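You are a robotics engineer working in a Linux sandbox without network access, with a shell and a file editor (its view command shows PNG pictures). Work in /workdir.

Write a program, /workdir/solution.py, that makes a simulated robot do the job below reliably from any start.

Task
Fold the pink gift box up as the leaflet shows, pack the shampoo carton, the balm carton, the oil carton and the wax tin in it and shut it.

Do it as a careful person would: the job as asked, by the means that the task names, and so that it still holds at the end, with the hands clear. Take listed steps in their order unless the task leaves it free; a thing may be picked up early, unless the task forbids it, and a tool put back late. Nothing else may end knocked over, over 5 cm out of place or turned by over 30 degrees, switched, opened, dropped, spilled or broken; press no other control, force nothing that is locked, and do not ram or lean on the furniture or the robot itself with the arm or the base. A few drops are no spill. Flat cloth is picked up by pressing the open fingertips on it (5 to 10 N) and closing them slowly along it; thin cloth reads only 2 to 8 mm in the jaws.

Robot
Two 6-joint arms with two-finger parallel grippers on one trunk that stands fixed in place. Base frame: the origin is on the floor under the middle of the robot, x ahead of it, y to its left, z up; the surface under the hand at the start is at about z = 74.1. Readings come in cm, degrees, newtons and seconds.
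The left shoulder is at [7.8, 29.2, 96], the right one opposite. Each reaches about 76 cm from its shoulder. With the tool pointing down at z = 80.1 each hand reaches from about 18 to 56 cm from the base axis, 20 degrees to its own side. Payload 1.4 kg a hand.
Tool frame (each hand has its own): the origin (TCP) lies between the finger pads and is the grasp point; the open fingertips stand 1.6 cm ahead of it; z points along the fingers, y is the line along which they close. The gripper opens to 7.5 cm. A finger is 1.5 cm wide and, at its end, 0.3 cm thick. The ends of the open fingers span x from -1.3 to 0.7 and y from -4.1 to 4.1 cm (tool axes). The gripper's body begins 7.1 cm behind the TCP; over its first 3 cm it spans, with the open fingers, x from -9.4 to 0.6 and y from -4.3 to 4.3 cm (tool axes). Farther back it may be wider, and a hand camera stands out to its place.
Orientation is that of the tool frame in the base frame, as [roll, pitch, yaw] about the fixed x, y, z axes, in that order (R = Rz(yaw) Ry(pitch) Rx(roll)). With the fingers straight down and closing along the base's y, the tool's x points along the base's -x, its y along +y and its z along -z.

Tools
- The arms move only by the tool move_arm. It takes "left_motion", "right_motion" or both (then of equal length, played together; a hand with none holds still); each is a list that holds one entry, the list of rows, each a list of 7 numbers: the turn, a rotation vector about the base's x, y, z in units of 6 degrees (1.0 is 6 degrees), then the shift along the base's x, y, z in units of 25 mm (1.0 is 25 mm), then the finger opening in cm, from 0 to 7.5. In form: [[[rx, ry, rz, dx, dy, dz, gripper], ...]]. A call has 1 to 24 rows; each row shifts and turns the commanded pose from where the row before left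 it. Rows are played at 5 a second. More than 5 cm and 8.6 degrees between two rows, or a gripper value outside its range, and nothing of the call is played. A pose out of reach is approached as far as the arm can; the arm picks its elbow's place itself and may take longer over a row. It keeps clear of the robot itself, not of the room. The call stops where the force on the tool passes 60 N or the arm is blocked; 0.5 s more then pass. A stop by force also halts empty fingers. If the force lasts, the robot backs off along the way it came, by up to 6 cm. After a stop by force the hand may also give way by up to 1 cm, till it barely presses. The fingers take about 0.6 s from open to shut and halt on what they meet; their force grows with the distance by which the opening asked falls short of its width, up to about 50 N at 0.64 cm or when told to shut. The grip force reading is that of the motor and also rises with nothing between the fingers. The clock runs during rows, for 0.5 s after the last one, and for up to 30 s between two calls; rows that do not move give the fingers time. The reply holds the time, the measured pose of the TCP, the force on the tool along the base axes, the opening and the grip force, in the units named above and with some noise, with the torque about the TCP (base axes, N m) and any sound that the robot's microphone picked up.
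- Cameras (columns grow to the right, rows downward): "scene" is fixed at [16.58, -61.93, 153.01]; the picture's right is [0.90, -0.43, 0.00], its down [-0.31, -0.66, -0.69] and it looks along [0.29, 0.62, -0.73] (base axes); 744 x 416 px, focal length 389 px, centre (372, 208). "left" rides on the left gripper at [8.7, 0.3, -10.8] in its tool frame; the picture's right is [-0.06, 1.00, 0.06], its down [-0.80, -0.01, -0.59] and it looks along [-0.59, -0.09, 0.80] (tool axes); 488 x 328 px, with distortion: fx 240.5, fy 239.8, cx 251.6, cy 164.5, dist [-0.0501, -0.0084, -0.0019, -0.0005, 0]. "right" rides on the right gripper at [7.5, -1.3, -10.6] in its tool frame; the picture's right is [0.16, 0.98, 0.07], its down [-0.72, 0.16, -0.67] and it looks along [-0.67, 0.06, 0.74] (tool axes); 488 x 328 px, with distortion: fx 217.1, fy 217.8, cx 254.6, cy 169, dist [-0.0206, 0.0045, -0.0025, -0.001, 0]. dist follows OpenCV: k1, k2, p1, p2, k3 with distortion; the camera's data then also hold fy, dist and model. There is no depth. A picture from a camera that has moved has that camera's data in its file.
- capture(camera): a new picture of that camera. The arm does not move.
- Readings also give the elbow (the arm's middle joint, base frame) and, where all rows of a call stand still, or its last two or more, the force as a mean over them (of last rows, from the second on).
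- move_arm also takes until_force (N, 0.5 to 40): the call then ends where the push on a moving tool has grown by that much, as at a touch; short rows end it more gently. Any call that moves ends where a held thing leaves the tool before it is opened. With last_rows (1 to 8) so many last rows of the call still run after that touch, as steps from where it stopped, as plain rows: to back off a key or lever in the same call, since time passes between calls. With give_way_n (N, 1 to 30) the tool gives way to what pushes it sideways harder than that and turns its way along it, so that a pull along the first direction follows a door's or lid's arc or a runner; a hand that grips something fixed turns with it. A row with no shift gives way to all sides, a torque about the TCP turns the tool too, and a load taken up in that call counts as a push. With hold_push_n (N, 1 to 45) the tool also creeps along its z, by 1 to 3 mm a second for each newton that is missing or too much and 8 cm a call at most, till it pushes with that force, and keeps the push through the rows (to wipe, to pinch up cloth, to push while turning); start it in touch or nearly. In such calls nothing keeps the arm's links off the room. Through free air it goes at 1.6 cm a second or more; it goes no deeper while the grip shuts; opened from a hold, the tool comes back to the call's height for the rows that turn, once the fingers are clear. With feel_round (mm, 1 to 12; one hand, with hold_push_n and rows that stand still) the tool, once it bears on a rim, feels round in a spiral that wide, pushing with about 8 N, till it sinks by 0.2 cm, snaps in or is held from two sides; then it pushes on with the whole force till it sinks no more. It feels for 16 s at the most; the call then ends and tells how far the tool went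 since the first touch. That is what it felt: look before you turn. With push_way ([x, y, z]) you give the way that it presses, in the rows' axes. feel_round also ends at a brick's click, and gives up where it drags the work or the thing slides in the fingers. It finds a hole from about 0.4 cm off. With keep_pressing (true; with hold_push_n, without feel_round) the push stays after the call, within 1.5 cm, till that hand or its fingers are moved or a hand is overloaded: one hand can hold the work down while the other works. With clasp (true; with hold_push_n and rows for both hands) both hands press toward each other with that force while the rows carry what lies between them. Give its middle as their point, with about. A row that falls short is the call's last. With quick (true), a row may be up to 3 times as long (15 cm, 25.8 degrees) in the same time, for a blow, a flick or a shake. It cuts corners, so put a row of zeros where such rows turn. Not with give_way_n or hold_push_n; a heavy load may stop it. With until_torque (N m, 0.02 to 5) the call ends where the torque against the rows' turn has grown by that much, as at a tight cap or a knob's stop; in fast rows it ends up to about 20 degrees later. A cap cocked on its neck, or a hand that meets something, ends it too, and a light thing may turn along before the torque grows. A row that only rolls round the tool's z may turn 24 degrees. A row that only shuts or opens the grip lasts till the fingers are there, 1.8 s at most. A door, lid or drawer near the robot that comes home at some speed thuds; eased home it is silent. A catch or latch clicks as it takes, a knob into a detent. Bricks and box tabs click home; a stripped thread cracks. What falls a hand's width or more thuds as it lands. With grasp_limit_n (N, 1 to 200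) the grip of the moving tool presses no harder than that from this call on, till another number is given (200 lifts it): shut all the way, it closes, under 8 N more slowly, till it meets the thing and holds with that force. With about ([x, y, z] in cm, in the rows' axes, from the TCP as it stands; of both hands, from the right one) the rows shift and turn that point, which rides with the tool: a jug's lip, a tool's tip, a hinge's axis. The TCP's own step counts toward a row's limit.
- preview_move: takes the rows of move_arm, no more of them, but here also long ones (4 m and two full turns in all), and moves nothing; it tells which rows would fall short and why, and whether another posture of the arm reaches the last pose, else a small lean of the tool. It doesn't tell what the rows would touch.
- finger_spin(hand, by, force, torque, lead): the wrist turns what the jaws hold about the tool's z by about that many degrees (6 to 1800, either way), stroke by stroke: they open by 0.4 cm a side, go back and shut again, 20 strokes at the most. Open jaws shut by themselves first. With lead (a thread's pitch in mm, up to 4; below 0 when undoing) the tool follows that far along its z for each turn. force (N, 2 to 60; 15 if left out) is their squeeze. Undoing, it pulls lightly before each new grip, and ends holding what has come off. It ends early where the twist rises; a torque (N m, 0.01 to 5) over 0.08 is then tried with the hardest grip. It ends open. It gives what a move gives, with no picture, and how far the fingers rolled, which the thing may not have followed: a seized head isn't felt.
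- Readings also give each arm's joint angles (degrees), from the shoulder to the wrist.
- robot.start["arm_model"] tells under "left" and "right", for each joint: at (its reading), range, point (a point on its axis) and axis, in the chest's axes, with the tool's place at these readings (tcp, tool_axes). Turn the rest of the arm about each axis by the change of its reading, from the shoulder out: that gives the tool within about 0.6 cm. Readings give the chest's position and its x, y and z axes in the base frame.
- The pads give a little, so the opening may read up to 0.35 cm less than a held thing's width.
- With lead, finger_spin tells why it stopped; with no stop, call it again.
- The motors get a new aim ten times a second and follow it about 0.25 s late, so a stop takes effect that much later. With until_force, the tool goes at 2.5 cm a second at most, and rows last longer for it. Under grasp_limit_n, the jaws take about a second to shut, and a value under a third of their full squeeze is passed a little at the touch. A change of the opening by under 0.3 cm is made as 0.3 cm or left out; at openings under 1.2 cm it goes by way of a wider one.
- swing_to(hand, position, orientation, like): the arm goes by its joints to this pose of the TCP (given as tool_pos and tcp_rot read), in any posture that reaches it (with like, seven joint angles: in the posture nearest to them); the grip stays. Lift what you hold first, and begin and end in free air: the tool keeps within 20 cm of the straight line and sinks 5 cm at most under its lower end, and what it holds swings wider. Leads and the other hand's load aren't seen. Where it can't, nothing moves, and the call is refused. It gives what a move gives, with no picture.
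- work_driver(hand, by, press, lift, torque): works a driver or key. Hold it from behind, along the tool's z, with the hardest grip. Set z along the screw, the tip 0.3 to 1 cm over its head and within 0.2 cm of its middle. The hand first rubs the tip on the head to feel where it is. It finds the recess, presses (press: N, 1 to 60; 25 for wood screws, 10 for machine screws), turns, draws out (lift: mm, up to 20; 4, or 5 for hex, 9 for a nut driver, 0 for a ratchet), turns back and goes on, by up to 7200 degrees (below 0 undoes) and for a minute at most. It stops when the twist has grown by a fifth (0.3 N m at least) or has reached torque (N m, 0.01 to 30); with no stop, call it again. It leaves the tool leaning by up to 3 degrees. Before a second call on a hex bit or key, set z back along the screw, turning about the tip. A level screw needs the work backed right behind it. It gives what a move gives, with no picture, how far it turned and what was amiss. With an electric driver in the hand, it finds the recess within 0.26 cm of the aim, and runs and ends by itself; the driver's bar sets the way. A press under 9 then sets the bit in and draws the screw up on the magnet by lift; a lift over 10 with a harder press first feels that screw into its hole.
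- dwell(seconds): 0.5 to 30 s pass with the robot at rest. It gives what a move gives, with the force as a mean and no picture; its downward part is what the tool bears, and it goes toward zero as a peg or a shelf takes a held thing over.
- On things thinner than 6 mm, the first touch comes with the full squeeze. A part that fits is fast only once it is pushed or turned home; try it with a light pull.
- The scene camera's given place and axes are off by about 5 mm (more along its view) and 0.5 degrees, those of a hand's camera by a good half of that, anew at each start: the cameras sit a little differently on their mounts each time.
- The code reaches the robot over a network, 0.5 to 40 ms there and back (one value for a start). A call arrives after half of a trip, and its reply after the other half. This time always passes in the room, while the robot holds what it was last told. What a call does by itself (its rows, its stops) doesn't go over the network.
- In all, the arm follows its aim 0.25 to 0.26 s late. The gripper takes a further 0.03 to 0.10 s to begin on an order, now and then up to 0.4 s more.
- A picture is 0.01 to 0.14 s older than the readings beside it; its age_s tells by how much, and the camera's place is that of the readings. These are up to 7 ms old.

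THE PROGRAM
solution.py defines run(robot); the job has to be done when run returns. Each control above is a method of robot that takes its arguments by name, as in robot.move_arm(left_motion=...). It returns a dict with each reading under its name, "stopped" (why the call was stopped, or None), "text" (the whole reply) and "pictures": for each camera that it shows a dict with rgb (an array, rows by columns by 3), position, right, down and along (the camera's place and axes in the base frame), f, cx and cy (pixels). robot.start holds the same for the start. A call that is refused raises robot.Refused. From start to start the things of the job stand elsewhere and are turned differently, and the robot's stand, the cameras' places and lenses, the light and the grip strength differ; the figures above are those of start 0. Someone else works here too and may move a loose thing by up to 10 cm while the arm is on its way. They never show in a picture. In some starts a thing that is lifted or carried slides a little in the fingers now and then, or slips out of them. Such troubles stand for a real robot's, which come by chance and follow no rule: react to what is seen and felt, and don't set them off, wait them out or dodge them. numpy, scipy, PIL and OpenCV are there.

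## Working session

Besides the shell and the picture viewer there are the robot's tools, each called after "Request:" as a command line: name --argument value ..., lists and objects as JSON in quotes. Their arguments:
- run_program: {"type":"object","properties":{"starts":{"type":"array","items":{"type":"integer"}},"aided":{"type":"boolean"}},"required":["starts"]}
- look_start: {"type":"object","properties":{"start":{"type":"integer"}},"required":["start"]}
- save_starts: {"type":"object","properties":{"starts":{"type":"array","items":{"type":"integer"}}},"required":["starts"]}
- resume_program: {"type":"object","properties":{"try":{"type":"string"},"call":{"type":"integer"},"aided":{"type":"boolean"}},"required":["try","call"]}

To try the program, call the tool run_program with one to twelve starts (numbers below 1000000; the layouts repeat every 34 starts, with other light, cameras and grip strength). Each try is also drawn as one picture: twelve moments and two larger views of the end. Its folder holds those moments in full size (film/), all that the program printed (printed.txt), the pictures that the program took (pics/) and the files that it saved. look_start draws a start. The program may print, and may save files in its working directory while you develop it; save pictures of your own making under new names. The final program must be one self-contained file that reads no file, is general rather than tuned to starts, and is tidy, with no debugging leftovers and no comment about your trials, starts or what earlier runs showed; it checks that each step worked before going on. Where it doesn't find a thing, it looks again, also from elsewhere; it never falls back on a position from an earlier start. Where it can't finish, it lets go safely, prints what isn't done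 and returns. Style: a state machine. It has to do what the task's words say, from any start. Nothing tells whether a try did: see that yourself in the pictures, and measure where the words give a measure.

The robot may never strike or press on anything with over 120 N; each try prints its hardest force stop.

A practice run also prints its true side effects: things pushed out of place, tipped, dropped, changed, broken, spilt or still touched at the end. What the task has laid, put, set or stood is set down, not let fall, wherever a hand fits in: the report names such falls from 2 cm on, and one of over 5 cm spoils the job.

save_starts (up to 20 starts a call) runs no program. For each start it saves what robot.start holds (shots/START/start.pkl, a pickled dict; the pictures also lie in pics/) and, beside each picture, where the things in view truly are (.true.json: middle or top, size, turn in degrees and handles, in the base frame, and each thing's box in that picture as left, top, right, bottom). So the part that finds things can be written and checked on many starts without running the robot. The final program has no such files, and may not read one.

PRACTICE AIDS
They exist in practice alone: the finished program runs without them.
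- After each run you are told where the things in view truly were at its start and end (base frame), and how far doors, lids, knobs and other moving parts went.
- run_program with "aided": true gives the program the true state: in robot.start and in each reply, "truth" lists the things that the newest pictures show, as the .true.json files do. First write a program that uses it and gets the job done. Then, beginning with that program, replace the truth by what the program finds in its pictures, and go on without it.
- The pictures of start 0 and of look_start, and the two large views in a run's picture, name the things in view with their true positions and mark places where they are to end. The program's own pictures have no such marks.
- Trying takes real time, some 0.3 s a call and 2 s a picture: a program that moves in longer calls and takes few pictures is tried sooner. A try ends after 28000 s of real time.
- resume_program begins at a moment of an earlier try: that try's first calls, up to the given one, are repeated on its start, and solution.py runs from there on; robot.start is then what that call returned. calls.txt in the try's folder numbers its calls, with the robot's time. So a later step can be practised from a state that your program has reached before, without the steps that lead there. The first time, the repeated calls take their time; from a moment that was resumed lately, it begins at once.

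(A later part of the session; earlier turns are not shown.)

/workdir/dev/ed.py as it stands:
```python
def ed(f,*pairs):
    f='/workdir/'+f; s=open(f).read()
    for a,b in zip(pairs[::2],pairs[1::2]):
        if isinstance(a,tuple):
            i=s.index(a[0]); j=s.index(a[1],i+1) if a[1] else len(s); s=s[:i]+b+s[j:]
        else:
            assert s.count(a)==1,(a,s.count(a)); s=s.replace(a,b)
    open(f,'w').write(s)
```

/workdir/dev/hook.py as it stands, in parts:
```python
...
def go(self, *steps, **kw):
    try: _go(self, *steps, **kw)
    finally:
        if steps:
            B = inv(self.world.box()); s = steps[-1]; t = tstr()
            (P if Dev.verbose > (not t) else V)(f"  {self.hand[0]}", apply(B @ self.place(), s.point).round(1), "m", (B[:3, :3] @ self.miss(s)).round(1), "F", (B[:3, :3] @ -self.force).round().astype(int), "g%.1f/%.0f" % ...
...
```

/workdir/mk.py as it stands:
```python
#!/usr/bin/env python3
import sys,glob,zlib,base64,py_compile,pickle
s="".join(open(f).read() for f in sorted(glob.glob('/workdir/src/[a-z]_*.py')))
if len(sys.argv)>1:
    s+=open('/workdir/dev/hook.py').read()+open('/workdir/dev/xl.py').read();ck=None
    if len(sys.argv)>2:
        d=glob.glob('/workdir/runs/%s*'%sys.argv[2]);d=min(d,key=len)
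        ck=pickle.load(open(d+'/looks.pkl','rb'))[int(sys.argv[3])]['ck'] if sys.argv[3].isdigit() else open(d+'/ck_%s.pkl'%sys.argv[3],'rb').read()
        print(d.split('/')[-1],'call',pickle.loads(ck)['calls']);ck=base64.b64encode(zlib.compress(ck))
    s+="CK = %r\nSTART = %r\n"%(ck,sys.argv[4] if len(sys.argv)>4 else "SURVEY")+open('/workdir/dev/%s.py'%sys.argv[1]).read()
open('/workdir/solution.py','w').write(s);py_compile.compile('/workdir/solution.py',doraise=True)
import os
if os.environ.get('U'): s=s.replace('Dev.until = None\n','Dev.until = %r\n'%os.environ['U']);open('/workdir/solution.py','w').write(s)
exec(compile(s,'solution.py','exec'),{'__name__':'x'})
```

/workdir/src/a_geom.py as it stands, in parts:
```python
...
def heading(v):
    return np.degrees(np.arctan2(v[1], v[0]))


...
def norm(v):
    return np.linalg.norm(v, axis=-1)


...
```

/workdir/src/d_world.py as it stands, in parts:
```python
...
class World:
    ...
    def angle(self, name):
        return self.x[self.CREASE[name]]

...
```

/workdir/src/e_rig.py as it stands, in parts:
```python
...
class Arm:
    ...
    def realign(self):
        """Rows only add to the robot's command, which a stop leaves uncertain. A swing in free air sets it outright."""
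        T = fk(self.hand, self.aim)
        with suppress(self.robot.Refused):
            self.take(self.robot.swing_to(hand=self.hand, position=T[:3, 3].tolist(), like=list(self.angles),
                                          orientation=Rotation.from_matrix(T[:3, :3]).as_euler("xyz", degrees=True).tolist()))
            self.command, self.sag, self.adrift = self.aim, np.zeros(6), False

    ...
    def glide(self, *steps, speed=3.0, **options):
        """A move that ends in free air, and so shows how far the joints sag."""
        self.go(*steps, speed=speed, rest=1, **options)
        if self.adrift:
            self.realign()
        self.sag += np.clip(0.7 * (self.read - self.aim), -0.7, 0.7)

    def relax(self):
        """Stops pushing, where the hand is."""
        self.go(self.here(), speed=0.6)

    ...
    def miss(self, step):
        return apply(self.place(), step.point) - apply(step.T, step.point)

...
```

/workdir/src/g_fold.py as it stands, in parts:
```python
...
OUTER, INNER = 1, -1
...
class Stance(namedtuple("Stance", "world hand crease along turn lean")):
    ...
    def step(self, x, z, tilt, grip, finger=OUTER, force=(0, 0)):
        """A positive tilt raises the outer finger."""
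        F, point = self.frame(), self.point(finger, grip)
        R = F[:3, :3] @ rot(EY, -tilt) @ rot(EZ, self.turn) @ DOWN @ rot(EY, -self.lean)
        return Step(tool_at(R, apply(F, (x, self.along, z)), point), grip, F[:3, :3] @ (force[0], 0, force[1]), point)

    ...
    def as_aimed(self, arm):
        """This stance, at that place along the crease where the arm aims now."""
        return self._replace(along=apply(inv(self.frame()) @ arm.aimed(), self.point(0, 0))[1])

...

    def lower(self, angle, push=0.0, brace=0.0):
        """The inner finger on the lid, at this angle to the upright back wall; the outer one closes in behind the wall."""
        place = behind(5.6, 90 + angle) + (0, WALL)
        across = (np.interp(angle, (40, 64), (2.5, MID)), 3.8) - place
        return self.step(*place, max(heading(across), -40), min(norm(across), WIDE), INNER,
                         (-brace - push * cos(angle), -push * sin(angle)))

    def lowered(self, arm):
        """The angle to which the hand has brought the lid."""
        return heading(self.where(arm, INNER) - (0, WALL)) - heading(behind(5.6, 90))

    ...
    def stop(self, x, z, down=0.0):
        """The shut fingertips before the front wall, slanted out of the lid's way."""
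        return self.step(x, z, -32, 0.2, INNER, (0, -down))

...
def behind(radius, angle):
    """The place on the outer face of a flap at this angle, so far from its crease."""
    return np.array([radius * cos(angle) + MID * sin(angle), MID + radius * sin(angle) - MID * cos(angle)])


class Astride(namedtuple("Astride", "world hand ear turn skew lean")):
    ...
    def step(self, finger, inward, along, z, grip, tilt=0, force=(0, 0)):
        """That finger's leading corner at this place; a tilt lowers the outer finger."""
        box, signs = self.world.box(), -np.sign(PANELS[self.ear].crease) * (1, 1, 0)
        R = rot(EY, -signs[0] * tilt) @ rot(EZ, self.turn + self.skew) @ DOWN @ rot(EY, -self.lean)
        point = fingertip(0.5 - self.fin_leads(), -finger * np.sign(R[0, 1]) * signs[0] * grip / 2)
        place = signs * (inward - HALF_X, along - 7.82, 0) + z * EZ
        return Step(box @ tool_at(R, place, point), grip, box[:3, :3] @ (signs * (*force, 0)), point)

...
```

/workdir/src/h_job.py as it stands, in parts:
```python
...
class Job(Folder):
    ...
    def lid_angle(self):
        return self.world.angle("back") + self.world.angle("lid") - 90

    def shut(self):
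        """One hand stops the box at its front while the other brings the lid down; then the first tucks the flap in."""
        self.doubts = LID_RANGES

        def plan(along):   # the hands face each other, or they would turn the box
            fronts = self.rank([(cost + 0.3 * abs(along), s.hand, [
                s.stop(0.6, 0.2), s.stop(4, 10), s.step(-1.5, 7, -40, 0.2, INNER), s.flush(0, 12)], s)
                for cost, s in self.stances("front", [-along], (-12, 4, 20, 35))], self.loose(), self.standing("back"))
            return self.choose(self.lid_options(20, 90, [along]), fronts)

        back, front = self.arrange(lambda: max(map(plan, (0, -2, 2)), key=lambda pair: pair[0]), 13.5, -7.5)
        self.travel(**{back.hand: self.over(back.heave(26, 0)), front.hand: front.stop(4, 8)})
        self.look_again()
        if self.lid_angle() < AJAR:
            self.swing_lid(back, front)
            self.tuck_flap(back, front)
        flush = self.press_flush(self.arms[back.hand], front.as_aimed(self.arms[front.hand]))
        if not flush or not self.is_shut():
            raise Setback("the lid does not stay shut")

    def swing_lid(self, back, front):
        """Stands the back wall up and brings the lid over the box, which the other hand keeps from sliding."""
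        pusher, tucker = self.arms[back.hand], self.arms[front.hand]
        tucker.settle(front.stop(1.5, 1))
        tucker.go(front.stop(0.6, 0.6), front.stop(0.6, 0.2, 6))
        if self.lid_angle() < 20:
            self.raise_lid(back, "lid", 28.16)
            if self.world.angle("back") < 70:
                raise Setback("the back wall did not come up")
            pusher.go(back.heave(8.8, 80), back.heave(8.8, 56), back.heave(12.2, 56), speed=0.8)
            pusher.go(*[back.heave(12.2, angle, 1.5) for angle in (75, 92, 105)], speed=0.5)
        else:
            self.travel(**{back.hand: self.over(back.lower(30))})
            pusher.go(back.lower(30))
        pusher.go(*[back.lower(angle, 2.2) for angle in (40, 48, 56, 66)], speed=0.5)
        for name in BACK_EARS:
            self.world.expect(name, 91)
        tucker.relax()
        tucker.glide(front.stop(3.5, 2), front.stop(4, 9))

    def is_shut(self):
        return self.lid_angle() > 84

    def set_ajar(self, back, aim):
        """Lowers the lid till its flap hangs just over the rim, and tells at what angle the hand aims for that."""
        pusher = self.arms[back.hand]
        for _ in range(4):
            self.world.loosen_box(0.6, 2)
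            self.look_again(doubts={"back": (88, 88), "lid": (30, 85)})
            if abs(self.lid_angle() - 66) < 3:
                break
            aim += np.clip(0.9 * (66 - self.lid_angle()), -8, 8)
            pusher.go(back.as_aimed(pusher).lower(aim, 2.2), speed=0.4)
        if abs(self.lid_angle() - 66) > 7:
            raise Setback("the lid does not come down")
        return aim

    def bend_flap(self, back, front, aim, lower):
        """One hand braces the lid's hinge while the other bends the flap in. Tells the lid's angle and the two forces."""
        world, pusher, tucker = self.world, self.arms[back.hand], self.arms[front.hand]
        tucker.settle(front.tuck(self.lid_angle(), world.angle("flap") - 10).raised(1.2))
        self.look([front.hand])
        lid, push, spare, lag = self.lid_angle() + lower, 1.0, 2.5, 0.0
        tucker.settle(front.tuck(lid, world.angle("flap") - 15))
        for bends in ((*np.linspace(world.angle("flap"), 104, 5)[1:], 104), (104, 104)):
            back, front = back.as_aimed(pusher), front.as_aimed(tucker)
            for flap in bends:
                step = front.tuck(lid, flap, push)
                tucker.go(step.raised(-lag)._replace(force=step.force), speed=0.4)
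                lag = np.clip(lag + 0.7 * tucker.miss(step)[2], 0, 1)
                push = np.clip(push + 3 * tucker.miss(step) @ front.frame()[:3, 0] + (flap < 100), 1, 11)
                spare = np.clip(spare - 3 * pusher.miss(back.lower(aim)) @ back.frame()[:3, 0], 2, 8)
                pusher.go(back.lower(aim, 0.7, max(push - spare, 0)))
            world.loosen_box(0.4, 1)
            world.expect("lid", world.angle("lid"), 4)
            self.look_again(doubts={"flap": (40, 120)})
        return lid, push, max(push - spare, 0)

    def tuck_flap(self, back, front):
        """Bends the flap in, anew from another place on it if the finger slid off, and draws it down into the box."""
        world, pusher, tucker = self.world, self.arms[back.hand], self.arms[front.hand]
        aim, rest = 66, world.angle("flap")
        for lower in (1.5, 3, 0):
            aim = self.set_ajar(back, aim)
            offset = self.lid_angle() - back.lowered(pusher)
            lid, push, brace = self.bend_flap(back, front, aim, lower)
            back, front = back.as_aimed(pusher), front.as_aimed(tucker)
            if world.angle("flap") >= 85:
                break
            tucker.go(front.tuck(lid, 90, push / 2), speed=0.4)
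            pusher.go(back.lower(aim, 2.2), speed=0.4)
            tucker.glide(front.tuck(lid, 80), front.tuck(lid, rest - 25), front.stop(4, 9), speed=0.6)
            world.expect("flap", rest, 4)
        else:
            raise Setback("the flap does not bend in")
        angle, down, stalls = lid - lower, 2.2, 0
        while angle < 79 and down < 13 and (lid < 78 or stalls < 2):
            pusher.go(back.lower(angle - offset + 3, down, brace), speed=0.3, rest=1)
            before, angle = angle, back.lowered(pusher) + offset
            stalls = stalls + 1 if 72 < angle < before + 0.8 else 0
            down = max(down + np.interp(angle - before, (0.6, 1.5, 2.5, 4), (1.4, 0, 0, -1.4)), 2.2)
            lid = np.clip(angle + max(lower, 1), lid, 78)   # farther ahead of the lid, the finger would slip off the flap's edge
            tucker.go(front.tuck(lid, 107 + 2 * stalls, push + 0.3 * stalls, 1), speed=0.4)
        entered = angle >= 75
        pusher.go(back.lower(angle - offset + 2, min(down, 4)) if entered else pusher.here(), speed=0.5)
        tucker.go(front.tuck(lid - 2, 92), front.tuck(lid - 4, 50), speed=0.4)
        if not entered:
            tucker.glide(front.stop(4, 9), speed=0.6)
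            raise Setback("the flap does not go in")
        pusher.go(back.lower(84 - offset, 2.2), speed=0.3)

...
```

```bash
cd /workdir && python3 - <<'EOF'
import glob,re
for d in sorted(glob.glob('runs/1[23]*_start*/full.txt')):
    L=open(d).read().split('\n')
    for i,l in enumerate(L):
        if 'bend_flap' in l and 'SETBACK' not in l:
            h=l.split()[1][0]
            prev=[x for x in L[max(0,i-14):i] if x.startswith('  '+h+' [')]
            nxt=[x for x in L[i:i+30] if x.startswith('  '+h+' [')]
            f=lambda x: re.sub(r'\s+',' ',re.search(r'\[.*?\] m \[.*?\]',x)[0])
            lk=[x for x in L[i-3:i] if 'look#' in x]
            print(d.split('/')[1].replace('_start','_'),' '.join(l.split()[1:6]),l.split()[-2],'|',f(prev[-1]) if prev else '', '|',f(nxt[4]) if len(nxt)>4 else '', re.search(r'lid:\S+',lk[-1])[0] if lk else '')
EOF
sed -n 1,34p src/g_fold.py; grep -n "^WALL\|^MID\|^TOP\|^BOARD\|^LID" src/*.py
```

```text
120_14 left back 0 -90 35 71.1 | [0.4 3. 7.5] m [-0. 0.1 0.7] | [0.3 3. 7.2] m [-0.1 0.1 0.4] lid:69/66
121_14 left back 0 -90 35 76.3 | [1.4 2.5 7.9] m [ 0.3 -0.2 1.6] | [1.5 2.7 7.8] m [ 0.4 -0.1 1.5] lid:67/65
127_14 left back 0 -90 35 69.6 | [0.1 3.3 7.5] m [-0. 0.4 0.5] | [0.2 3.3 7.1] m [-0.1 0.3 0.2] lid:71/66
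127_2 left back 0 -90 35 69.5 | [0.4 3. 7.5] m [0.1 0. 0.5] | [0.1 3.1 7.1] m [0.1 0.1 0.2] lid:69/66
127_35 left back 0 -90 4 70.1 | [0.1 3. 7.6] m [0. 0.1 0.7] | [0.2 3.1 7.4] m [0.1 0.1 0.5] lid:64/65
127_35 left back 0 -90 35 77.8 | [0.1 2.1 8.2] m [ 0.9 -0.6 2. ] | [0.4 2.3 8. ] m [ 1. -0.4 1.9] lid:67/65
127_35 left back 0 -90 20 66 | [-0.2 2.5 9.2] m [-0.2 -0.6 2. ] | [-0.3 2.6 9.2] m [-0.2 -0.5 1.9] lid:67/66
127_35 left back -2 -90 35 53.9 | [ 1.4 2.1 10.7] m [ 0.2 -1.6 2.4] | [ 1.3 2.2 10.7] m [ 0.3 -1.5 2.4] lid:71/73
127_35 left back 2 -90 35 50.8 | [-2.1 2.3 10.8] m [ 0.3 -1.6 2.3] | [-2.1 2.4 10.9] m [ 0.4 -1.5 2.4] lid:68/71
127_36 left back 0 -90 35 71.9 | [0.3 2.4 7.8] m [ 0.4 -0.4 1.1] | [0.4 2.9 7.3] m [0.5 0.1 0.6] lid:70/63
127_39 left back 0 -90 35 66 | [-0.5 3. 7.5] m [-0.5 -0.1 0.2] | [0. 3.4 7.3] m [-0.1 0.3 -0. ] lid:67/65
127_40 left back 0 -90 35 66 | [-0.3 3.1 7.5] m [-0.3 0. 0.2] | [-0.3 3.3 7.3] m [-0.2 0.2 0.1] lid:67/66
127_48 left back 0 -90 35 72.7 | [0.2 2.9 7.8] m [0.1 0. 1.1] | [0.3 2.9 7.3] m [0.1 0.1 0.6] lid:68/65
127_6 left back 0 -90 35 66 | [0.1 3.3 7.4] m [0.1 0.2 0.2] | [0.2 3.3 7.2] m [ 0.2 0.2 -0. ] lid:68/64
127_6 left back 0 -90 20 53.2 | [-1.2 3.5 7.6] m [-1. -0.3 -0.8] | [-1. 3.7 7.6] m [-0.7 -0. -0.7] lid:71/71
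127_6 left back 0.3 -90 20 53.2 | [-1.2 3.6 7.5] m [-0.9 -0.2 -0.8] | [-1. 3.6 7.8] m [-0.6 -0.1 -0.5] lid:70/71
127_6 left back 0.4 -90 20 53.2 | [-1.3 3.6 7.6] m [-0.9 -0.2 -0.8] | [-1.1 3.7 7.7] m [-0.7 -0. -0.6] lid:70/71
127_6 left back -2 -90 35 51.2 | [0.9 3.4 7.5] m [-0.6 -0.5 -1. ] | [1.1 3.6 7.4] m [-0.5 -0.3 -1. ] lid:71/72
127_6 left back -1.6 -90 35 51.2 | [0.9 3.5 7.2] m [-0.8 -0.4 -1.3] | [1. 3.7 7.5] m [-0.5 -0.2 -1. ] lid:73/73
127_6 left back -1.6 -90 35 51.2 | [0.7 3.4 7.2] m [-0.9 -0.5 -1.3] | [1.1 3.7 7.7] m [-0.5 -0.2 -0.8] lid:73/74
127_6 left back 2 -90 35 66 | [-2.2 3. 7.2] m [-0.2 -0.1 -0.1] | [-2.4 3.4 6.9] m [-0.1 0.3 -0.4] lid:73/74
127_6 left back 2.4 -90 35 56.6 | [-3. 3.3 7.4] m [-0.6 -0.2 -0.6] | [-2.9 3.4 7.5] m [-0.5 -0.2 -0.5] lid:73/73
127_6 left back 2.4 -90 35 56.6 | [-3.2 3.4 7.4] m [-0.8 -0.2 -0.6] | [-2.9 3.4 7.6] m [-0.5 -0.1 -0.5] lid:72/72
127_6 left back 0 -90 35 54.8 | [-0.8 3.4 7.5] m [-0.5 -0.3 -0.7] | [-1. 3.6 7.5] m [-0.5 -0.1 -0.7] lid:72/72
127_6 left back 0.2 -90 35 54.8 | [-1.2 3.6 7.3] m [-0.9 -0.1 -0.9] | [-1.1 3.6 7.6] m [-0.6 -0.1 -0.6] lid:73/73
127_6 left back 0.3 -90 35 54.8 | [-1.2 3.4 7.4] m [-0.9 -0.3 -0.8] | [-0.9 3.5 7.7] m [-0.4 -0.2 -0.5] lid:73/73
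130_6 left back 0 -90 35 66 | [0.2 3.3 7.4] m [0.2 0.2 0.1] | [0.1 3.4 7.2] m [ 0.3 0.3 -0.1] lid:69/65
131_35 left back 0 -90 20 77.2 | [0. 2.6 7.8] m [ 0.2 -0.1 1.5] | [-0.1 2.6 7.7] m [ 0.2 -0.1 1.5] lid:64/66
132_6 left back 0 -90 35 66 | [-0.1 3.2 7.4] m [-0.1 0.1 0.1] | [0.1 3.4 7.3] m [ 0. 0.3 -0. ] lid:69/66
133_6 left back 0 -90 35 66 | [0.1 3.3 7.4] m [0.1 0.2 0.1] | [0.3 3.4 7.3] m [ 0.3 0.3 -0. ] lid:69/65
134_49 left back 0 -90 35 66 | [-0.2 3.1 7.7] m [-0.2 0. 0.4] | [0. 3.2 7.5] m [-0.2 0.1 0.2] lid:65/63
134_50 left back 0 -90 35 69.5 | [0.2 3.1 7.4] m [-0. 0.2 0.4] | [0.4 3.3 7.2] m [-0. 0.3 0.2] lid:65/67
134_51 left back 0 -90 20 66 | [-0.2 3.1 7.6] m [-0.2 0. 0.3] | [-0.1 3.2 7.4] m [-0.2 0.1 0.1] lid:65/64
134_52 left back 0 -90 35 69.5 | [0.4 2.6 7.7] m [ 0.2 -0.4 0.7] | [0.1 3.1 7.4] m [0.3 0.1 0.4] lid:66/64
134_53 left back 0 -90 35 66 | [-0.1 3.2 7.7] m [-0.1 0.1 0.4] | [0.3 3.5 7.2] m [-0.1 0.4 -0.1] lid:66/63
134_54 left back 0 -90 35 66 | [-0.3 3.2 7.5] m [-0.3 0.1 0.3] | [0.1 3.6 7.2] m [ 0. 0.5 -0. ] lid:68/65
134_55 left back 0 -90 35 66 | [-0.2 3.2 7.6] m [-0.2 0.1 0.3] | [-0.1 3.3 7.4] m [-0.2 0.2 0.1] lid:65/64
134_57 left back 0 -90 35 66 | [-0.4 3.3 7.7] m [-0.4 0.2 0.5] | [-0.3 3.3 7.6] m [-0.3 0.2 0.3] lid:63/63
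134_57 left back 0.1 -90 35 66 | [-0.3 3.4 7.5] m [-0.2 0.2 0.2] | [-0.3 3.4 7.1] m [-0.3 0.3 -0.2] lid:69/68
134_58 left back 0 -90 35 69.2 | [0.5 2.8 7.6] m [ 0.3 -0.2 0.6] | [0. 3.1 7.3] m [0.3 0.1 0.3] lid:65/65
134_59 left back 0 -90 35 66 | [0.2 3.1 7.7] m [ 0.2 -0. 0.4] | [0.3 3.1 7.5] m [ 0.3 -0. 0.3] lid:63/63
134_60 left back 0 -90 35 66 | [-0. 3.2 7.3] m [-0. 0.1 0.1] | [0.2 3.4 7.2] m [ 0.1 0.3 -0.1] lid:67/66
135_56 right back 0 90 35 69.7 | [-0.1 2.9 7.6] m [ 0.1 -0.1 0.6] | [0.4 3.2 7. ] m [0.2 0.2 0. ] lid:65/65
137_61 left back 0 -90 35 71.0 | [0.1 2.4 7.8] m [ 0.2 -0.5 1. ] | [-0. 2.9 7.6] m [ 0.1 -0. 0.7] lid:64/63
137_65 left back 0 -90 -12 66 | [-0.2 3.3 7.4] m [-0.2 0.2 0.1] | [-0.1 3.5 7.4] m [-0.2 0.4 0.1] lid:63/63


# ---------------------------------------------------------------- folding

OUTER, INNER = 1, -1


def fingertip(lean, across):
    """The lowest point of a fingertip when the hand leans so far toward its camera."""
    return np.array([0.475 * np.sign(lean) - 0.075, across, 1.6])


class Stance(namedtuple("Stance", "world hand crease along turn lean")):
    """A hand that closes across a crease. Places are given as x (out from the crease) and z (over the table)."""

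    def frame(self):
        return self.world.box() @ crease_frame(self.crease)

    def point(self, finger, grip):
        return fingertip(self.lean, -np.sign(self.turn) * finger * grip / 2)

    def step(self, x, z, tilt, grip, finger=OUTER, force=(0, 0)):
        """A positive tilt raises the outer finger."""
        F, point = self.frame(), self.point(finger, grip)
        R = F[:3, :3] @ rot(EY, -tilt) @ rot(EZ, self.turn) @ DOWN @ rot(EY, -self.lean)
        return Step(tool_at(R, apply(F, (x, self.along, z)), point), grip, F[:3, :3] @ (force[0], 0, force[1]), point)

    def where(self, arm, finger=OUTER):
        return apply(inv(self.frame()) @ arm.place(), self.point(finger, arm.width))[::2]

    def as_aimed(self, arm):
        """This stance, at that place along the crease where the arm aims now."""
        return self._replace(along=apply(inv(self.frame()) @ arm.aimed(), self.point(0, 0))[1])

src/b_blank.py:6:BOARD = 0.29
src/b_blank.py:7:MID = BOARD / 2
src/b_blank.py:9:TOP = WALL + BOARD
src/h_job.py:6:LID_RANGES = {"back": (0, 92), "lid": (0, 96)}
```

```bash
cd /workdir && cp -r src dev/old/src_137 && python3 - <<'EOF'
exec(open('dev/ed.py').read())
ed('src/g_fold.py',
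'''    def lower(self, angle, push=0.0, brace=0.0):
        """The inner finger on the lid, at this angle to the upright back wall; the outer one closes in behind the wall."""
        place = behind(5.6, 90 + angle) + (0, WALL)
        across = (np.interp(angle, (40, 64), (2.5, MID)), 3.8) - place
        return self.step(*place, max(heading(across), -40), min(norm(across), WIDE), INNER,
''',
'''    def lower(self, angle, push=0.0, lead=0.0, brace=0.0):
        """The inner finger on the lid, at this angle to the upright back wall; the outer one closes in behind the wall.

        The whole hand aims farther by the lead, so that a stiff lid does not lift the outer finger onto the hinge.
        """
        place, aim = (behind(5.6, 90 + angle + more) + (0, WALL) for more in (0, lead))
        across = (np.interp(angle, (40, 63), (2.5, MID)), 3.6) - place
        return self.step(*aim, max(heading(across), -40), min(norm(across), WIDE), INNER,
''')
ed('src/h_job.py',
'''            self.swing_lid(back, front)
            self.tuck_flap(back, front)
''','''            self.tuck_flap(back, front, self.swing_lid(back, front))
''',
'''        """Stands the back wall up and brings the lid over the box, which the other hand keeps from sliding."""
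''','''        """Brings the back wall up and the lid over the box, which the other hand stops. Tells the lead that this takes."""
''',
'''        pusher.go(*[back.lower(angle, 2.2) for angle in (40, 48, 56, 66)], speed=0.5)
''','''        pusher.go(*[back.lower(angle, 2.2) for angle in (40, 46, 52)], speed=0.5)
        lead = np.clip(49 - back.lowered(pusher), -4, 8)
        pusher.go(*[back.lower(angle, 2.2, lead) for angle in (58, 66)], speed=0.5)
''',
'''        tucker.glide(front.stop(3.5, 2), front.stop(4, 9))

''','''        tucker.glide(front.stop(3.5, 2), front.stop(4, 9))
        return lead

''',
'''    def set_ajar(self, back, aim):
        """Lowers the lid till its flap hangs just over the rim, and tells at what angle the hand aims for that."""
''','''    def set_ajar(self, back, lead):
        """Lowers the lid till its flap hangs just over the rim, and tells the hand's lead for that."""
''',
'''            aim += np.clip(0.9 * (66 - self.lid_angle()), -8, 8)
            pusher.go(back.as_aimed(pusher).lower(aim, 2.2), speed=0.4)
''','''            lead += np.clip(0.9 * (66 - self.lid_angle()), -8, 8)
            pusher.go(back.as_aimed(pusher).lower(66, 2.2, lead), speed=0.4)
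''',
'''        return aim

    def bend_flap(self, back, front, aim, lower):
''','''        return lead

    def bend_flap(self, back, front, lead, lower):
''',
'''pusher.miss(back.lower(aim)) @''','''pusher.miss(back.lower(66, 0, lead)) @''',
'''pusher.go(back.lower(aim, 0.7, max(push - spare, 0)))''','''pusher.go(back.lower(66, 0.7, lead, max(push - spare, 0)))''',
'''    def tuck_flap(self, back, front):''','''    def tuck_flap(self, back, front, lead):''',
'''        aim, rest = 66, world.angle("flap")
''','''        rest = world.angle("flap")
''',
'''            aim = self.set_ajar(back, aim)
''','''            lead = self.set_ajar(back, lead)
''',
'''self.bend_flap(back, front, aim, lower)''','''self.bend_flap(back, front, lead, lower)''',
'''            pusher.go(back.lower(aim, 2.2), speed=0.4)
''','''            pusher.go(back.lower(66, 2.2, lead), speed=0.4)
''',
'''back.lower(angle - offset + 3, down, brace)''','''back.lower(angle + 1, down, 2 - offset, brace)''',
'''back.lower(angle - offset + 2, min(down, 4))''','''back.lower(angle, min(down, 4), 2 - offset)''',
'''back.lower(84 - offset, 2.2)''','''back.lower(82, 2.2, 2 - offset)''')
EOF
grep -n "lower(" src/*.py | cut -c1-170; ls runs/13[14]_start{35,52,58}/ck* runs/127_start{14,6,35,36,48}/ck_pack.pkl runs/13[023]_start6/*.pkl 2>&1 | grep -i "pack\|looks"; ./mk.py x2 137_start61 pack SHUT
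```

```text
src/g_fold.py:85:    def lower(self, angle, push=0.0, lead=0.0, brace=0.0):
src/g_fold.py:645:            *[s.lower(angle, angle / 9) for angle in (30, 66, 90) if angle <= last]], s)
src/h_job.py:286:            self.travel(**{back.hand: self.over(back.lower(30))})
src/h_job.py:287:            pusher.go(back.lower(30))
src/h_job.py:288:        pusher.go(*[back.lower(angle, 2.2) for angle in (40, 46, 52)], speed=0.5)
src/h_job.py:290:        pusher.go(*[back.lower(angle, 2.2, lead) for angle in (58, 66)], speed=0.5)
src/h_job.py:309:            pusher.go(back.as_aimed(pusher).lower(66, 2.2, lead), speed=0.4)
src/h_job.py:328:                spare = np.clip(spare - 3 * pusher.miss(back.lower(66, 0, lead)) @ back.frame()[:3, 0], 2, 8)
src/h_job.py:329:                pusher.go(back.lower(66, 0.7, lead, max(push - spare, 0)))
src/h_job.py:347:            pusher.go(back.lower(66, 2.2, lead), speed=0.4)
src/h_job.py:354:            pusher.go(back.lower(angle + 1, down, 2 - offset, brace), speed=0.3, rest=1)
src/h_job.py:361:        pusher.go(back.lower(angle, min(down, 4), 2 - offset) if entered else pusher.here(), speed=0.5)
src/h_job.py:366:        pusher.go(back.lower(82, 2.2, 2 - offset), speed=0.3)
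runs/127_start14/ck_pack.pkl
runs/127_start35/ck_pack.pkl
runs/127_start36/ck_pack.pkl
runs/127_start48/ck_pack.pkl
runs/127_start6/ck_pack.pkl
runs/130_start6/looks.pkl
runs/131_start35/ck_pack.pkl
runs/132_start6/ck_pack.pkl
runs/132_start6/looks.pkl
runs/133_start6/ck_pack.pkl
runs/133_start6/looks.pkl
runs/134_start52/ck_pack.pkl
runs/134_start58/ck_pack.pkl
137_start61 call 1177
```

Request:
resume_program --try "137_start61" --call 1177 --aided true

```text
start 61: the program ran to its end; ended at 1816 s after 87 calls; force stops 1, the hardest at 60 N; side effects: care box lid is still touched; care box flap is still touched; picture: runs/140_start61/film.png
truly, at the start (base frame, cm): pink gift box middle [50.4, -15.5, 74.8], turned 12.0 degrees; shampoo carton middle [53.7, 34.9, 75.7], turned 172.0 degrees; pink gift box inside top [50.4, -15.3, 75.0], turned 12.0 degrees; balm carton middle [48.9, -47.2, 75.8], turned 79.0 degrees; oil carton middle [60.2, -39.7, 75.8], turned 141.0 degrees; wax tin middle [50.1, 25.2, 75.8], turned 102.0 degrees; pink gift box left lid wing middle [35.7, 2.6, 74.8], turned to 0.0 degrees (shut 90.0, open 0.0); pink gift box lid flap middle [44.1, 13.9, 74.8], turned to 0.0 degrees (shut 90.0, open 0.0); pink gift box lid middle [46.1, 4.6, 74.8], turned to 0.0 degrees (shut 90.0, open 0.0); pink gift box left side middle [39.1, -17.9, 74.8], turned to 0.0 degrees (shut 90.0, open 0.0); pink gift box left front ear middle [41.4, -28.4, 74.8], turned to -0.0 degrees (shut 90.0, open 0.0); pink gift box left back ear middle [37.0, -7.7, 74.8], turned to 0.0 degrees (shut 90.0, open 0.0); pink gift box back wall middle [48.2, -5.2, 74.8], turned to -0.0 degrees (shut 90.0, open 0.0); pink gift box right lid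 wing middle [56.3, 7.1, 74.8], turned to 0.0 degrees (shut 90.0, open 0.0); pink gift box front wall middle [52.6, -25.8, 74.8], turned to -0.0 degrees (shut 90.0, open 0.0); pink gift box wall top middle [53.2, -28.4, 74.8], turned to -0.0 degrees (shut 90.0, open 0.0)
truly, at the end (base frame, cm): pink gift box middle [50.2, -24.5, 74.8], turned 3.0 degrees; shampoo carton middle [51.9, -19.6, 76.0], turned -176.0 degrees; pink gift box inside top [50.2, -24.3, 75.0], turned 3.0 degrees; balm carton middle [45.0, -24.4, 76.1], turned -86.0 degrees; oil carton middle [55.2, -25.9, 76.1], turned -87.0 degrees; wax tin middle [49.8, -26.1, 76.1], turned 152.0 degrees; pink gift box lid flap middle [50.3, -26.2, 89.4], turned to 135.2 degrees (shut 90.0, open 0.0); pink gift box lid middle [50.0, -21.2, 85.4], turned to 40.3 degrees (shut 90.0, open 0.0); pink gift box back wall middle [49.7, -16.3, 77.2], turned to 89.6 degrees (shut 90.0, open 0.0); pink gift box left back ear middle [43.2, -17.1, 77.2], turned to 92.2 degrees (shut 90.0, open 0.0); pink gift box wall top middle [50.6, -32.3, 79.6], turned to 82.5 degrees (shut 90.0, open 0.0); pink gift box right back ear middle [56.3, -16.3, 77.2], turned to 90.6 degrees (shut 90.0, open 0.0); pink gift box left lid wing middle [41.5, -23.3, 84.5], turned to 92.3 degrees (shut 90.0, open 0.0); pink gift box right lid wing middle [58.5, -22.3, 84.5], turned to 98.6 degrees (shut 90.0, open 0.0); pink gift box inner wall middle [50.6, -31.9, 77.3], turned to 96.5 degrees (shut 90.0, open 0.0); pink gift box front wall middle [50.6, -32.6, 77.2], turned to 89.4 degrees (shut 90.0, open 0.0)
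truly, parts that move: pink gift box left lid wing turns from 90 (shut) to 0 (open) degrees: 0 at the start, 0 to 164.3 on the way, 92.3 at the end; pink gift box lid flap turns from 90 (shut) to 0 (open) degrees: 0 at the start, 0 to 135.2 on the way, 135.2 at the end; pink gift box lid turns from 90 (shut) to 0 (open) degrees: 0 at the start, 0 to 60.4 on the way, 40.3 at the end; pink gift box left side turns from 90 (shut) to 0 (open) degrees: 0 at the start, 0 to 145.4 on the way, 89.6 at the end; pink gift box left front ear turns from 90 (shut) to 0 (open) degrees: -0 at the start, -18.1 to 172 on the way, 89.6 at the end; pink gift box left back ear turns from 90 (shut) to 0 (open) degrees: 0 at the start, -18.2 to 172 on the way, 92.2 at the end; pink gift box back wall turns from 90 (shut) to 0 (open) degrees: -0 at the start, -0.7 to 90.6 on the way, 89.6 at the end; pink gift box right lid wing turns from 90 (shut) to 0 (open) degrees: 0 at the start, 0 to 172 on the way, 98.6 at the end
```

```bash
cd /workdir && sed -n '/raise_lid/,$p' runs/140_start61/full.txt | cut -c1-120 | sed -n '9,70p'
```

```text
 look#4 c1215 lrs 0.85 [ 0.2 -0.   0.   0. ] lid:30/31 back:91/90
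  l [ 0.  14.1  8.3] m [ 0.   0.1 -0.3] F [-1  0  2] g0.4/0 lid=17 back=50
  l [-0.   5.5  9.9] m [-0.  -0.1 -0.1] F [ 1 -2  0] g0.4/0 lid=31 back=90
  l [-0.1  2.9  9.5] m [-0.1 -0.9  1. ] F [ 2 -1 -3] g7.5/0 lid=51
  l [-0.   3.1  8. ] m [-0.   0.   0.7] F [ 4 -5 -5] g6.3/0 lid=60 be+=92
  r [-0.1 -8.9  0.4] m [ 0.  -0.1  0.1] F [-4  1  2] g0.2/0 
  r [  0.2 -12.3   9.5] m [ 0.2 -0.1  0.5] F [-1 -1  0] g0.2/0 
 look#5 c1224 lrs 0.86 [ 0.2 -0.2  0.  -0.4] lid:60/60 back:91/91
  l [0.3 2.5 8.1] m [ 0.4 -0.4  1.2] F [ 2 -2 -4] g6.3/1 box=47.2,-16.9,1,t0
 look#6 c1228 lrs 0.87 [ 0.  -0.2  0.   0.3] lid:60/60 back:90/91
  l [0.5 2.3 8.2] m [ 0.8 -0.5  1.7] F [ 2 -2 -4] g6.3/0 box=47.5,-17.9,1,t0
 look#7 c1232 lrs 0.88 [ 0.1 -0.1  0.  -0.3] flap:63/58 lid:61/59 back:89/91
  l [0.6 2.  8.2] m [ 1.1 -0.6  2.3] F [ 1 -2 -2] g6.3/0 box=47.8,-19.2,0,t0
 look#8 c1236 lrs 0.89 [ 0.3 -0.1  0.   0. ] flap:64/58 lid:59/59 back:91/91
  l [0.2 2.1 8.1] m [ 1.5 -0.5  2.8] F [ 2 -3 -4] g6.3/1 flap=62 box=48.1,-20.5,-1,t0
  bend_flap left back 0 -90 35 right front 0 90 4 20.2 1.5
  r [ 0.1 -9.5 11.9] m [ 0.1 -1.9 -1. ] F [2 2 1] g0.2/0 flap=45 lid=53 box=48.5,-21.0,1,t0
  r [ 0.1 -9.5 11.7] m [ 0.1 -1.9 -1.2] F [-1  4  2] g0.2/0 flap=47
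  r [ 0.1 -9.4 11.8] m [ 0.1 -1.9 -1.1] F [-1  6  2] g0.2/0 
 look#9 c1241 r 0.95 [ 0.   1.2  0.  -0.3] flap:60/48
  r [-0.8 -7.6 13.5] m [-0.8 -0.8 -0.2] F [8 3 2] g0.2/0 flap=52 lid=49 box=48.9,-21.3,1,t0
  r [-0.4 -7.3 13.4] m [-0.4 -0.4 -0.3] F [0 4 0] g0.2/0 flap=61 lid=47
  r [-0.4 -7.1 13. ] m [-0.4 -0.3 -0.7] F [-1  5  2] g0.2/0 flap=67
  r [-0.1 -6.3 12. ] m [-0.1  0.2 -0.5] F [-2  5  1] g0.2/0 flap=89 box=49.3,-21.5,3,t0
  l [0.8 2.3 9.2] m [ 2.4 -0.3  3.9] F [ 2 -7 -6] g6.3/0 
  r [ 0.1 -5.7 12. ] m [ 0.1  0.5 -0. ] F [0 4 2] g0.2/0 flap=98 lid=44
  l [0.9 2.2 9.3] m [ 2.5 -0.4  4. ] F [ 0 -5 -5] g6.3/0 box=49.5,-21.8,3,t0
  r [ 0.1 -5.3 11.7] m [0.1 0.5 0. ] F [-1  4  1] g0.2/0 flap=106
  l [0.9 2.2 9.3] m [ 2.5 -0.4  4. ] F [ 2 -6 -6] g6.3/0 
  r [ 0.1 -4.7 11.4] m [0.1 0.7 0. ] F [0 3 0] g0.2/0 flap=116
  l [0.9 2.2 9.3] m [ 2.5 -0.4  4. ] F [ 2 -4 -6] g6.3/0 
  r [ 0.1 -4.7 11.4] m [0.1 0.6 0.1] F [-1  4  2] g0.2/0 
  l [0.9 2.2 9.3] m [ 2.5 -0.4  4. ] F [ 1 -5 -6] g6.3/0 
 look#10 c1257 lrs 0.82 [ 0.2 -0.   0.   0.3] flap:78/116
  r [-0.2 -4.2 11.7] m [0.2 1.2 0.4] F [-4  6  1] g0.2/0 flap=104 lid=42
  l [0.7 2.1 9.7] m [ 2.9 -0.5  4.3] F [ 1 -6 -7] g6.3/0 flap=135 lid=39 box=50.2,-24.5,3,t0
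  r [ 0.1 -4.3 11.4] m [0.5 1.1 0.4] F [-1  2  0] g0.2/0 
  l [0.7 2.1 9.7] m [ 2.9 -0.5  4.3] F [-1 -4 -5] g6.3/0 
 look#11 c1264 lrs 0.80 [0.2 0.1 0.  0.3] flap:72/135
SETBACK the box has been moved look_again ['shut', 'tuck_flap', 'f']
   cpu 17
END call 1264 t=1816 w-=92 flap=135 lid=40 s-=90 fe-=90 be-=92 back=90 w+=99 front=89 rim=82 inner=96 be+=91 fe+=90 s+=8
```

```bash
cd /workdir && cp dev/old/src_137/*.py src/ && python3 - <<'EOF'
exec(open('dev/ed.py').read())
ed('src/g_fold.py','(np.interp(angle, (40, 64), (2.5, MID)), 3.8)','(np.interp(angle, (40, 63), (2.5, MID)), 3.6)')
ed('src/h_job.py',
'''            self.swing_lid(back, front)
            self.tuck_flap(back, front)
''','''            self.tuck_flap(back, front, self.swing_lid(back, front))
''',
'''        """Stands the back wall up and brings the lid over the box, which the other hand keeps from sliding."""
''','''        """Brings the back wall up and the lid over the box, which the other hand stops. Tells the force that this takes."""
''',
'''        pusher.go(*[back.lower(angle, 2.2) for angle in (40, 48, 56, 66)], speed=0.5)
''','''        pusher.go(*[back.lower(angle, 2.2) for angle in (40, 46, 52)], speed=0.5)
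        down = np.interp(52 - back.lowered(pusher), (7, 14), (2.2, 3.2))
        pusher.go(*[back.lower(angle, down) for angle in (58, 66)], speed=0.5)
''',
'''        tucker.glide(front.stop(3.5, 2), front.stop(4, 9))

''','''        tucker.glide(front.stop(3.5, 2), front.stop(4, 9))
        return down

''',
'''    def set_ajar(self, back, aim):
        """Lowers the lid till its flap hangs just over the rim, and tells at what angle the hand aims for that."""
        pusher = self.arms[back.hand]
        for _ in range(4):
''','''    def set_ajar(self, back, down):
        """Lowers the lid till its flap hangs just over the rim, and tells how hard the hand presses for that."""
        pusher = self.arms[back.hand]
        for _ in range(6):
''',
'''            aim += np.clip(0.9 * (66 - self.lid_angle()), -8, 8)
            pusher.go(back.as_aimed(pusher).lower(aim, 2.2), speed=0.4)
''','''            down += np.clip(0.15 * (66 - self.lid_angle()), -1, 1)
            pusher.go(back.as_aimed(pusher).lower(66, down), speed=0.4, rest=1)
''',
'''        return aim

    def bend_flap(self, back, front, aim, lower):
''','''        return down

    def bend_flap(self, back, front, down, lower):
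''',
'''pusher.miss(back.lower(aim)) @''','''pusher.miss(back.lower(66)) @''',
'''pusher.go(back.lower(aim, 0.7, max(push - spare, 0)))''','''pusher.go(back.lower(66, down - 1.5, max(push - spare, 0)))''',
'''    def tuck_flap(self, back, front):''','''    def tuck_flap(self, back, front, down):''',
'''        aim, rest = 66, world.angle("flap")
''','''        rest = world.angle("flap")
''',
'''            aim = self.set_ajar(back, aim)
''','''            down = self.set_ajar(back, down)
''',
'''self.bend_flap(back, front, aim, lower)''','''self.bend_flap(back, front, down, lower)''',
'''            pusher.go(back.lower(aim, 2.2), speed=0.4)
''','''            pusher.go(back.lower(66, down), speed=0.4)
''',
'''angle, down, stalls = lid - lower, 2.2, 0''','''angle, stalls = lid - lower, 0''')
EOF
./mk.py x2 137_start61 pack SHUT
```

```text
137_start61 call 1177
```

Request:
resume_program --try "137_start61" --call 1177 --aided true

```text
start 61: the program ran to its end; ended at 1830 s after 116 calls; force stops 0; side effects: care box back is still touched; care box lid is still touched; picture: runs/141_start61/film.png
truly, at the start (base frame, cm): pink gift box middle [50.4, -15.5, 74.8], turned 12.0 degrees; shampoo carton middle [53.7, 34.9, 75.7], turned 172.0 degrees; pink gift box inside top [50.4, -15.3, 75.0], turned 12.0 degrees; balm carton middle [48.9, -47.2, 75.8], turned 79.0 degrees; oil carton middle [60.2, -39.7, 75.8], turned 141.0 degrees; wax tin middle [50.1, 25.2, 75.8], turned 102.0 degrees; pink gift box left lid wing middle [35.7, 2.6, 74.8], turned to 0.0 degrees (shut 90.0, open 0.0); pink gift box lid flap middle [44.1, 13.9, 74.8], turned to 0.0 degrees (shut 90.0, open 0.0); pink gift box lid middle [46.1, 4.6, 74.8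], turned to 0.0 degrees (shut 90.0, open 0.0); pink gift box left side middle [39.1, -17.9, 74.8], turned to 0.0 degrees (shut 90.0, open 0.0); pink gift box left front ear middle [41.4, -28.4, 74.8], turned to -0.0 degrees (shut 90.0, open 0.0); pink gift box left back ear middle [37.0, -7.7, 74.8], turned to 0.0 degrees (shut 90.0, open 0.0); pink gift box back wall middle [48.2, -5.2, 74.8], turned to -0.0 degrees (shut 90.0, open 0.0); pink gift box right lid wing middle [56.3, 7.1, 74.8], turned to 0.0 degrees (shut 90.0, open 0.0); pink gift box front wall middle [52.6, -25.8, 74.8], turned to -0.0 degrees (shut 90.0, open 0.0); pink gift box wall top middle [53.2, -28.4, 74.8], turned to -0.0 degrees (shut 90.0, open 0.0)
truly, at the end (base frame, cm): pink gift box middle [46.5, -17.5, 74.8], turned 2.0 degrees; balm carton middle [41.3, -17.4, 76.1], turned -87.0 degrees; pink gift box back wall middle [46.2, -9.2, 77.2], turned to 86.4 degrees (shut 90.0, open 0.0); pink gift box lid middle [46.4, -16.5, 81.3], turned to 80.1 degrees (shut 90.0, open 0.0); pink gift box lid flap middle [46.7, -25.3, 81.7], turned to 59.0 degrees (shut 90.0, open 0.0); pink gift box left back ear middle [39.7, -9.9, 77.2], turned to 89.4 degrees (shut 90.0, open 0.0); pink gift box front wall middle [46.7, -25.7, 77.2], turned to 89.4 degrees (shut 90.0, open 0.0); pink gift box left lid wing middle [37.8, -17.5, 79.6], turned to 92.2 degrees (shut 90.0, open 0.0); pink gift box left side middle [37.3, -17.8, 77.2], turned to 90.0 degrees (shut 90.0, open 0.0); leaflet middle [82.5, -8.2, 87.9], turned -72.0 degrees
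truly, parts that move: pink gift box left lid wing turns from 90 (shut) to 0 (open) degrees: 0 at the start, 0 to 92.3 on the way, 92.2 at the end; pink gift box lid flap turns from 90 (shut) to 0 (open) degrees: 0 at the start, 0 to 67.1 on the way, 59 at the end; pink gift box lid turns from 90 (shut) to 0 (open) degrees: 0 at the start, 0 to 83.1 on the way, 80.1 at the end; pink gift box left side turns from 90 (shut) to 0 (open) degrees: 0 at the start, 0 to 90 on the way, 90 at the end; pink gift box left front ear turns from 90 (shut) to 0 (open) degrees: -0 at the start, -0 to 89.6 on the way, 89.6 at the end; pink gift box left back ear turns from 90 (shut) to 0 (open) degrees: 0 at the start, 0 to 92.2 on the way, 89.4 at the end; pink gift box back wall turns from 90 (shut) to 0 (open) degrees: -0 at the start, -0 to 90.6 on the way, 86.4 at the end; pink gift box right lid wing turns from 90 (shut) to 0 (open) degrees: 0 at the start, 0 to 98.7 on the way, 98.6 at the end
```

```bash
cd /workdir && sed -n '/raise_lid/,$p' runs/141_start61/full.txt | cut -c1-120 | sed -n '11,75p'
```

```text
 look#4 c1214 lrs 0.86 [ 0.1 -0.   0.   0.1] lid:29/28 back:90/90
  l [-0.3 14.   8.3] m [-0.3  0.  -0.2] F [-2  2  2] g0.2/0 lid=17 back=49
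  l [-0.4  5.6  9.9] m [-0.4 -0.  -0.1] F [ 2 -2 -1] g0.2/0 lid=30 back=90
  l [-0.5  3.   9.6] m [-0.5 -0.9  1.1] F [ 2  0 -3] g7.5/1 lid=50
  l [-0.3  3.1  8.3] m [-0.3 -0.   1. ] F [ 2 -4 -4] g6.3/1 lid=59 be+=92
  r [-0.2 -8.8  0.2] m [-0.  -0.1 -0.1] F [3 1 0] g0.1/0 
  r [  0.1 -12.1   9. ] m [0.1 0.  0. ] F [ 3 -1  0] g0.1/0 
 look#5 c1223 lrs 0.84 [ 0.3 -0.2  0.  -0.5] lid:58/59 back:92/91
  l [-0.2  2.8  8.3] m [-0.1 -0.3  1. ] F [ 1 -3 -6] g6.3/1 box=46.9,-16.7,1,t0
 look#6 c1227 lrs 0.88 [ 0.2 -0.2  0.   0.3] lid:58/58 back:91/91
  l [-0.3  2.8  8.3] m [ 0.1 -0.3  1. ] F [ 0 -1 -4] g6.3/1 box=47.0,-17.2,1,t0
 look#7 c1231 lrs 0.89 [ 0.2 -0.1  0.  -0.1] lid:59/59 back:91/91
  l [-0.4  2.8  8.2] m [ 0.1 -0.3  0.9] F [-1 -1 -3] g6.3/1 box=47.0,-17.6,1,t0
 look#8 c1235 lrs 0.89 [ 0.2 -0.2  0.  -0.3] lid:60/59 back:91/91
  l [-0.4  3.   8.1] m [ 0.1 -0.1  0.8] F [ 0 -2 -5] g6.3/1 
 look#9 c1239 lrs 0.89 [ 0.2 -0.1  0.  -0.3] lid:61/60 back:91/91
  l [-0.6  3.1  7.3] m [-0.1  0.   0. ] F [ 0 -1 -6] g6.3/2 lid=67 box=46.9,-17.9,1,t0
 look#10 c1243 lrs 0.89 [ 0.2 -0.1  0.  -0.1] lid:68/68 back:90/90
  bend_flap left back 0 -90 35 right front 0 90 4 6.7 1.5
  r [ 0.1 -8.4 10.6] m [0.1 0.  0. ] F [ 1 -1  0] g0.1/0 
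 look#11 c1245 r 0.96 [ 0.2 -0.1  0.  -0.1] 
  r [-0.1 -8.6  9. ] m [-0.1  0.  -0. ] F [ 1  0 -1] g0.1/0 
  r [-0.2 -7.6  8. ] m [-0.2  0.3 -0.1] F [0 0 0] g0.1/0 lid=76 box=46.5,-17.8,1,t0
  l [-0.9  3.3  6.5] m [-0.5  0.2 -0.8] F [ 0  0 -3] g6.3/0 
  r [-0.2 -7.4  7.8] m [-0.2  0.1  0. ] F [0 2 0] g0.1/0 
  l [-0.9  3.3  6.4] m [-0.6  0.2 -0.9] F [ 0 -2 -2] g6.3/0 
  r [-0.2 -7.4  7.5] m [-0.2 -0.3  0. ] F [2 1 1] g0.1/0 lid=79 back=88
  l [-1.   3.3  6.3] m [-0.7  0.2 -1. ] F [ 0 -4 -2] g6.3/0 
  r [-0.2 -7.2  7.1] m [-0.2 -0.6 -0.2] F [0 4 0] g0.1/0 flap=64 lid=82 back=86
  l [-1.1  3.5  6.1] m [-0.7  0.4 -1.1] F [ 1 -6 -3] g6.3/0 
  r [-0.2 -7.1  7.1] m [-0.3 -0.5 -0.3] F [-2  8  0] g0.1/0 flap=67
  l [-1.1  3.5  6.1] m [-0.7  0.4 -1.2] F [ 3 -9 -3] g6.3/0 
 look#12 c1259 lrs 0.90 [ 0.3 -0.1  0.  -0. ] flap:67/67
  r [ 0.2 -7.3  7. ] m [-0.2 -0.7 -0.3] F [ 1  8 -2] g0.1/0 be-=90
  l [-0.6  3.4  6.3] m [-0.7  0.3 -1. ] F [-2 -5 -4] g6.3/1 
  r [ 0.2 -7.3  7. ] m [-0.2 -0.7 -0.3] F [ 0 12 -2] g0.1/0 
  l [-0.7  3.3  6.3] m [-0.8  0.2 -1. ] F [  2 -10  -4] g6.3/2 
 look#13 c1266 lrs 0.93 [ 0.2 -0.1  0.  -0.4] flap:64/66
  r [-0.  -7.5  7.1] m [-0.3 -0.2 -0.5] F [ 1  5 -1] g0.1/0 
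  l [-0.7  3.4  6.2] m [-0.9  0.3 -1. ] F [ 1 -1 -9] g6.3/3 box=46.5,-17.5,2,t0
  r [  0.4 -12.1   9.1] m [0.1 0.1 0.1] F [-1 -1  0] g0.1/0 flap=59
 look#14 c1272 lrs 0.92 [ 0.2 -0.1  0.  -0.4] lid:83/83 back:87/86
  l [-0.7  3.3  6.2] m [-0.9  0.2 -1. ] F [ 0  0 -2] g6.3/2 
 look#15 c1276 lrs 0.93 [ 0.2 -0.1  0.  -0.4] lid:83/83 back:87/86
  l [-0.6  3.4  6.2] m [-0.9  0.3 -1. ] F [ 0 -1 -2] g6.3/1 
 look#16 c1280 lrs 0.93 [ 0.2 -0.1  0.  -0.4] lid:83/83 back:87/86
  l [-0.6  3.4  6.2] m [-0.9  0.3 -1. ] F [ 0  0 -2] g6.3/1 
 look#17 c1284 lrs 0.93 [ 0.2 -0.1  0.  -0.4] lid:83/83 back:87/86
  l [-0.6  3.5  6.2] m [-0.8  0.4 -1. ] F [ 0 -1  0] g6.3/2 
 look#18 c1288 lrs 0.93 [ 0.2 -0.1  0.  -0.4] lid:83/83 back:87/86
  l [-0.6  3.4  6.2] m [-0.8  0.3 -1. ] F [0 0 1] g6.3/2 
 look#19 c1292 lrs 0.91 [ 0.2 -0.1  0.  -0.4] lid:83/83 back:87/86
  l [-0.6  3.5  6.4] m [-0.7  0.4 -0.8] F [ 2 -2  0] g6.3/0 lid=80
SETBACK the lid does not come down set_ajar ['shut', 'tuck_flap', 'set_ajar']
   cpu 25
END call 1293 t=1830 w-=92 flap=59 lid=80 s-=90 fe-=90 be-=89 back=86 w+=99 front=89 rim=82 inner=96 be+=92 fe+=90 s+=89
```

```bash
cd /workdir && cp dev/old/src_137/*.py src/ && python3 - <<'EOF'
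exec(open('dev/ed.py').read())
ed('src/g_fold.py','(np.interp(angle, (40, 64), (2.5, MID)), 3.8)','(np.interp(angle, (40, 56, 62), (2.5, 1.3, MID)), 3.7)')
ed('src/e_rig.py','''            self.realign()
        self.sag += np.clip''','''            self.realign()
        self.trim()

    def trim(self):
        """From now on, makes up for most of what the joints lack of their aim."""
        self.sag += np.clip''')
ed('src/h_job.py',
'''        pusher.go(*[back.lower(angle, 2.2) for angle in (40, 48, 56, 66)], speed=0.5)
''','''        for angle in (40, 46, 52, 56):   # a hand that rode up on the lid would close its outer finger onto the hinge
            pusher.go(back.lower(angle, 2.2), speed=0.5, rest=1)
            pusher.trim()
        pusher.go(back.lower(64, 2.2), speed=0.5)
''',
'aim, rest = 66, world','aim, rest = 64, world')
EOF
./mk.py x2 137_start61 pack SHUT
```

```text
137_start61 call 1177
```

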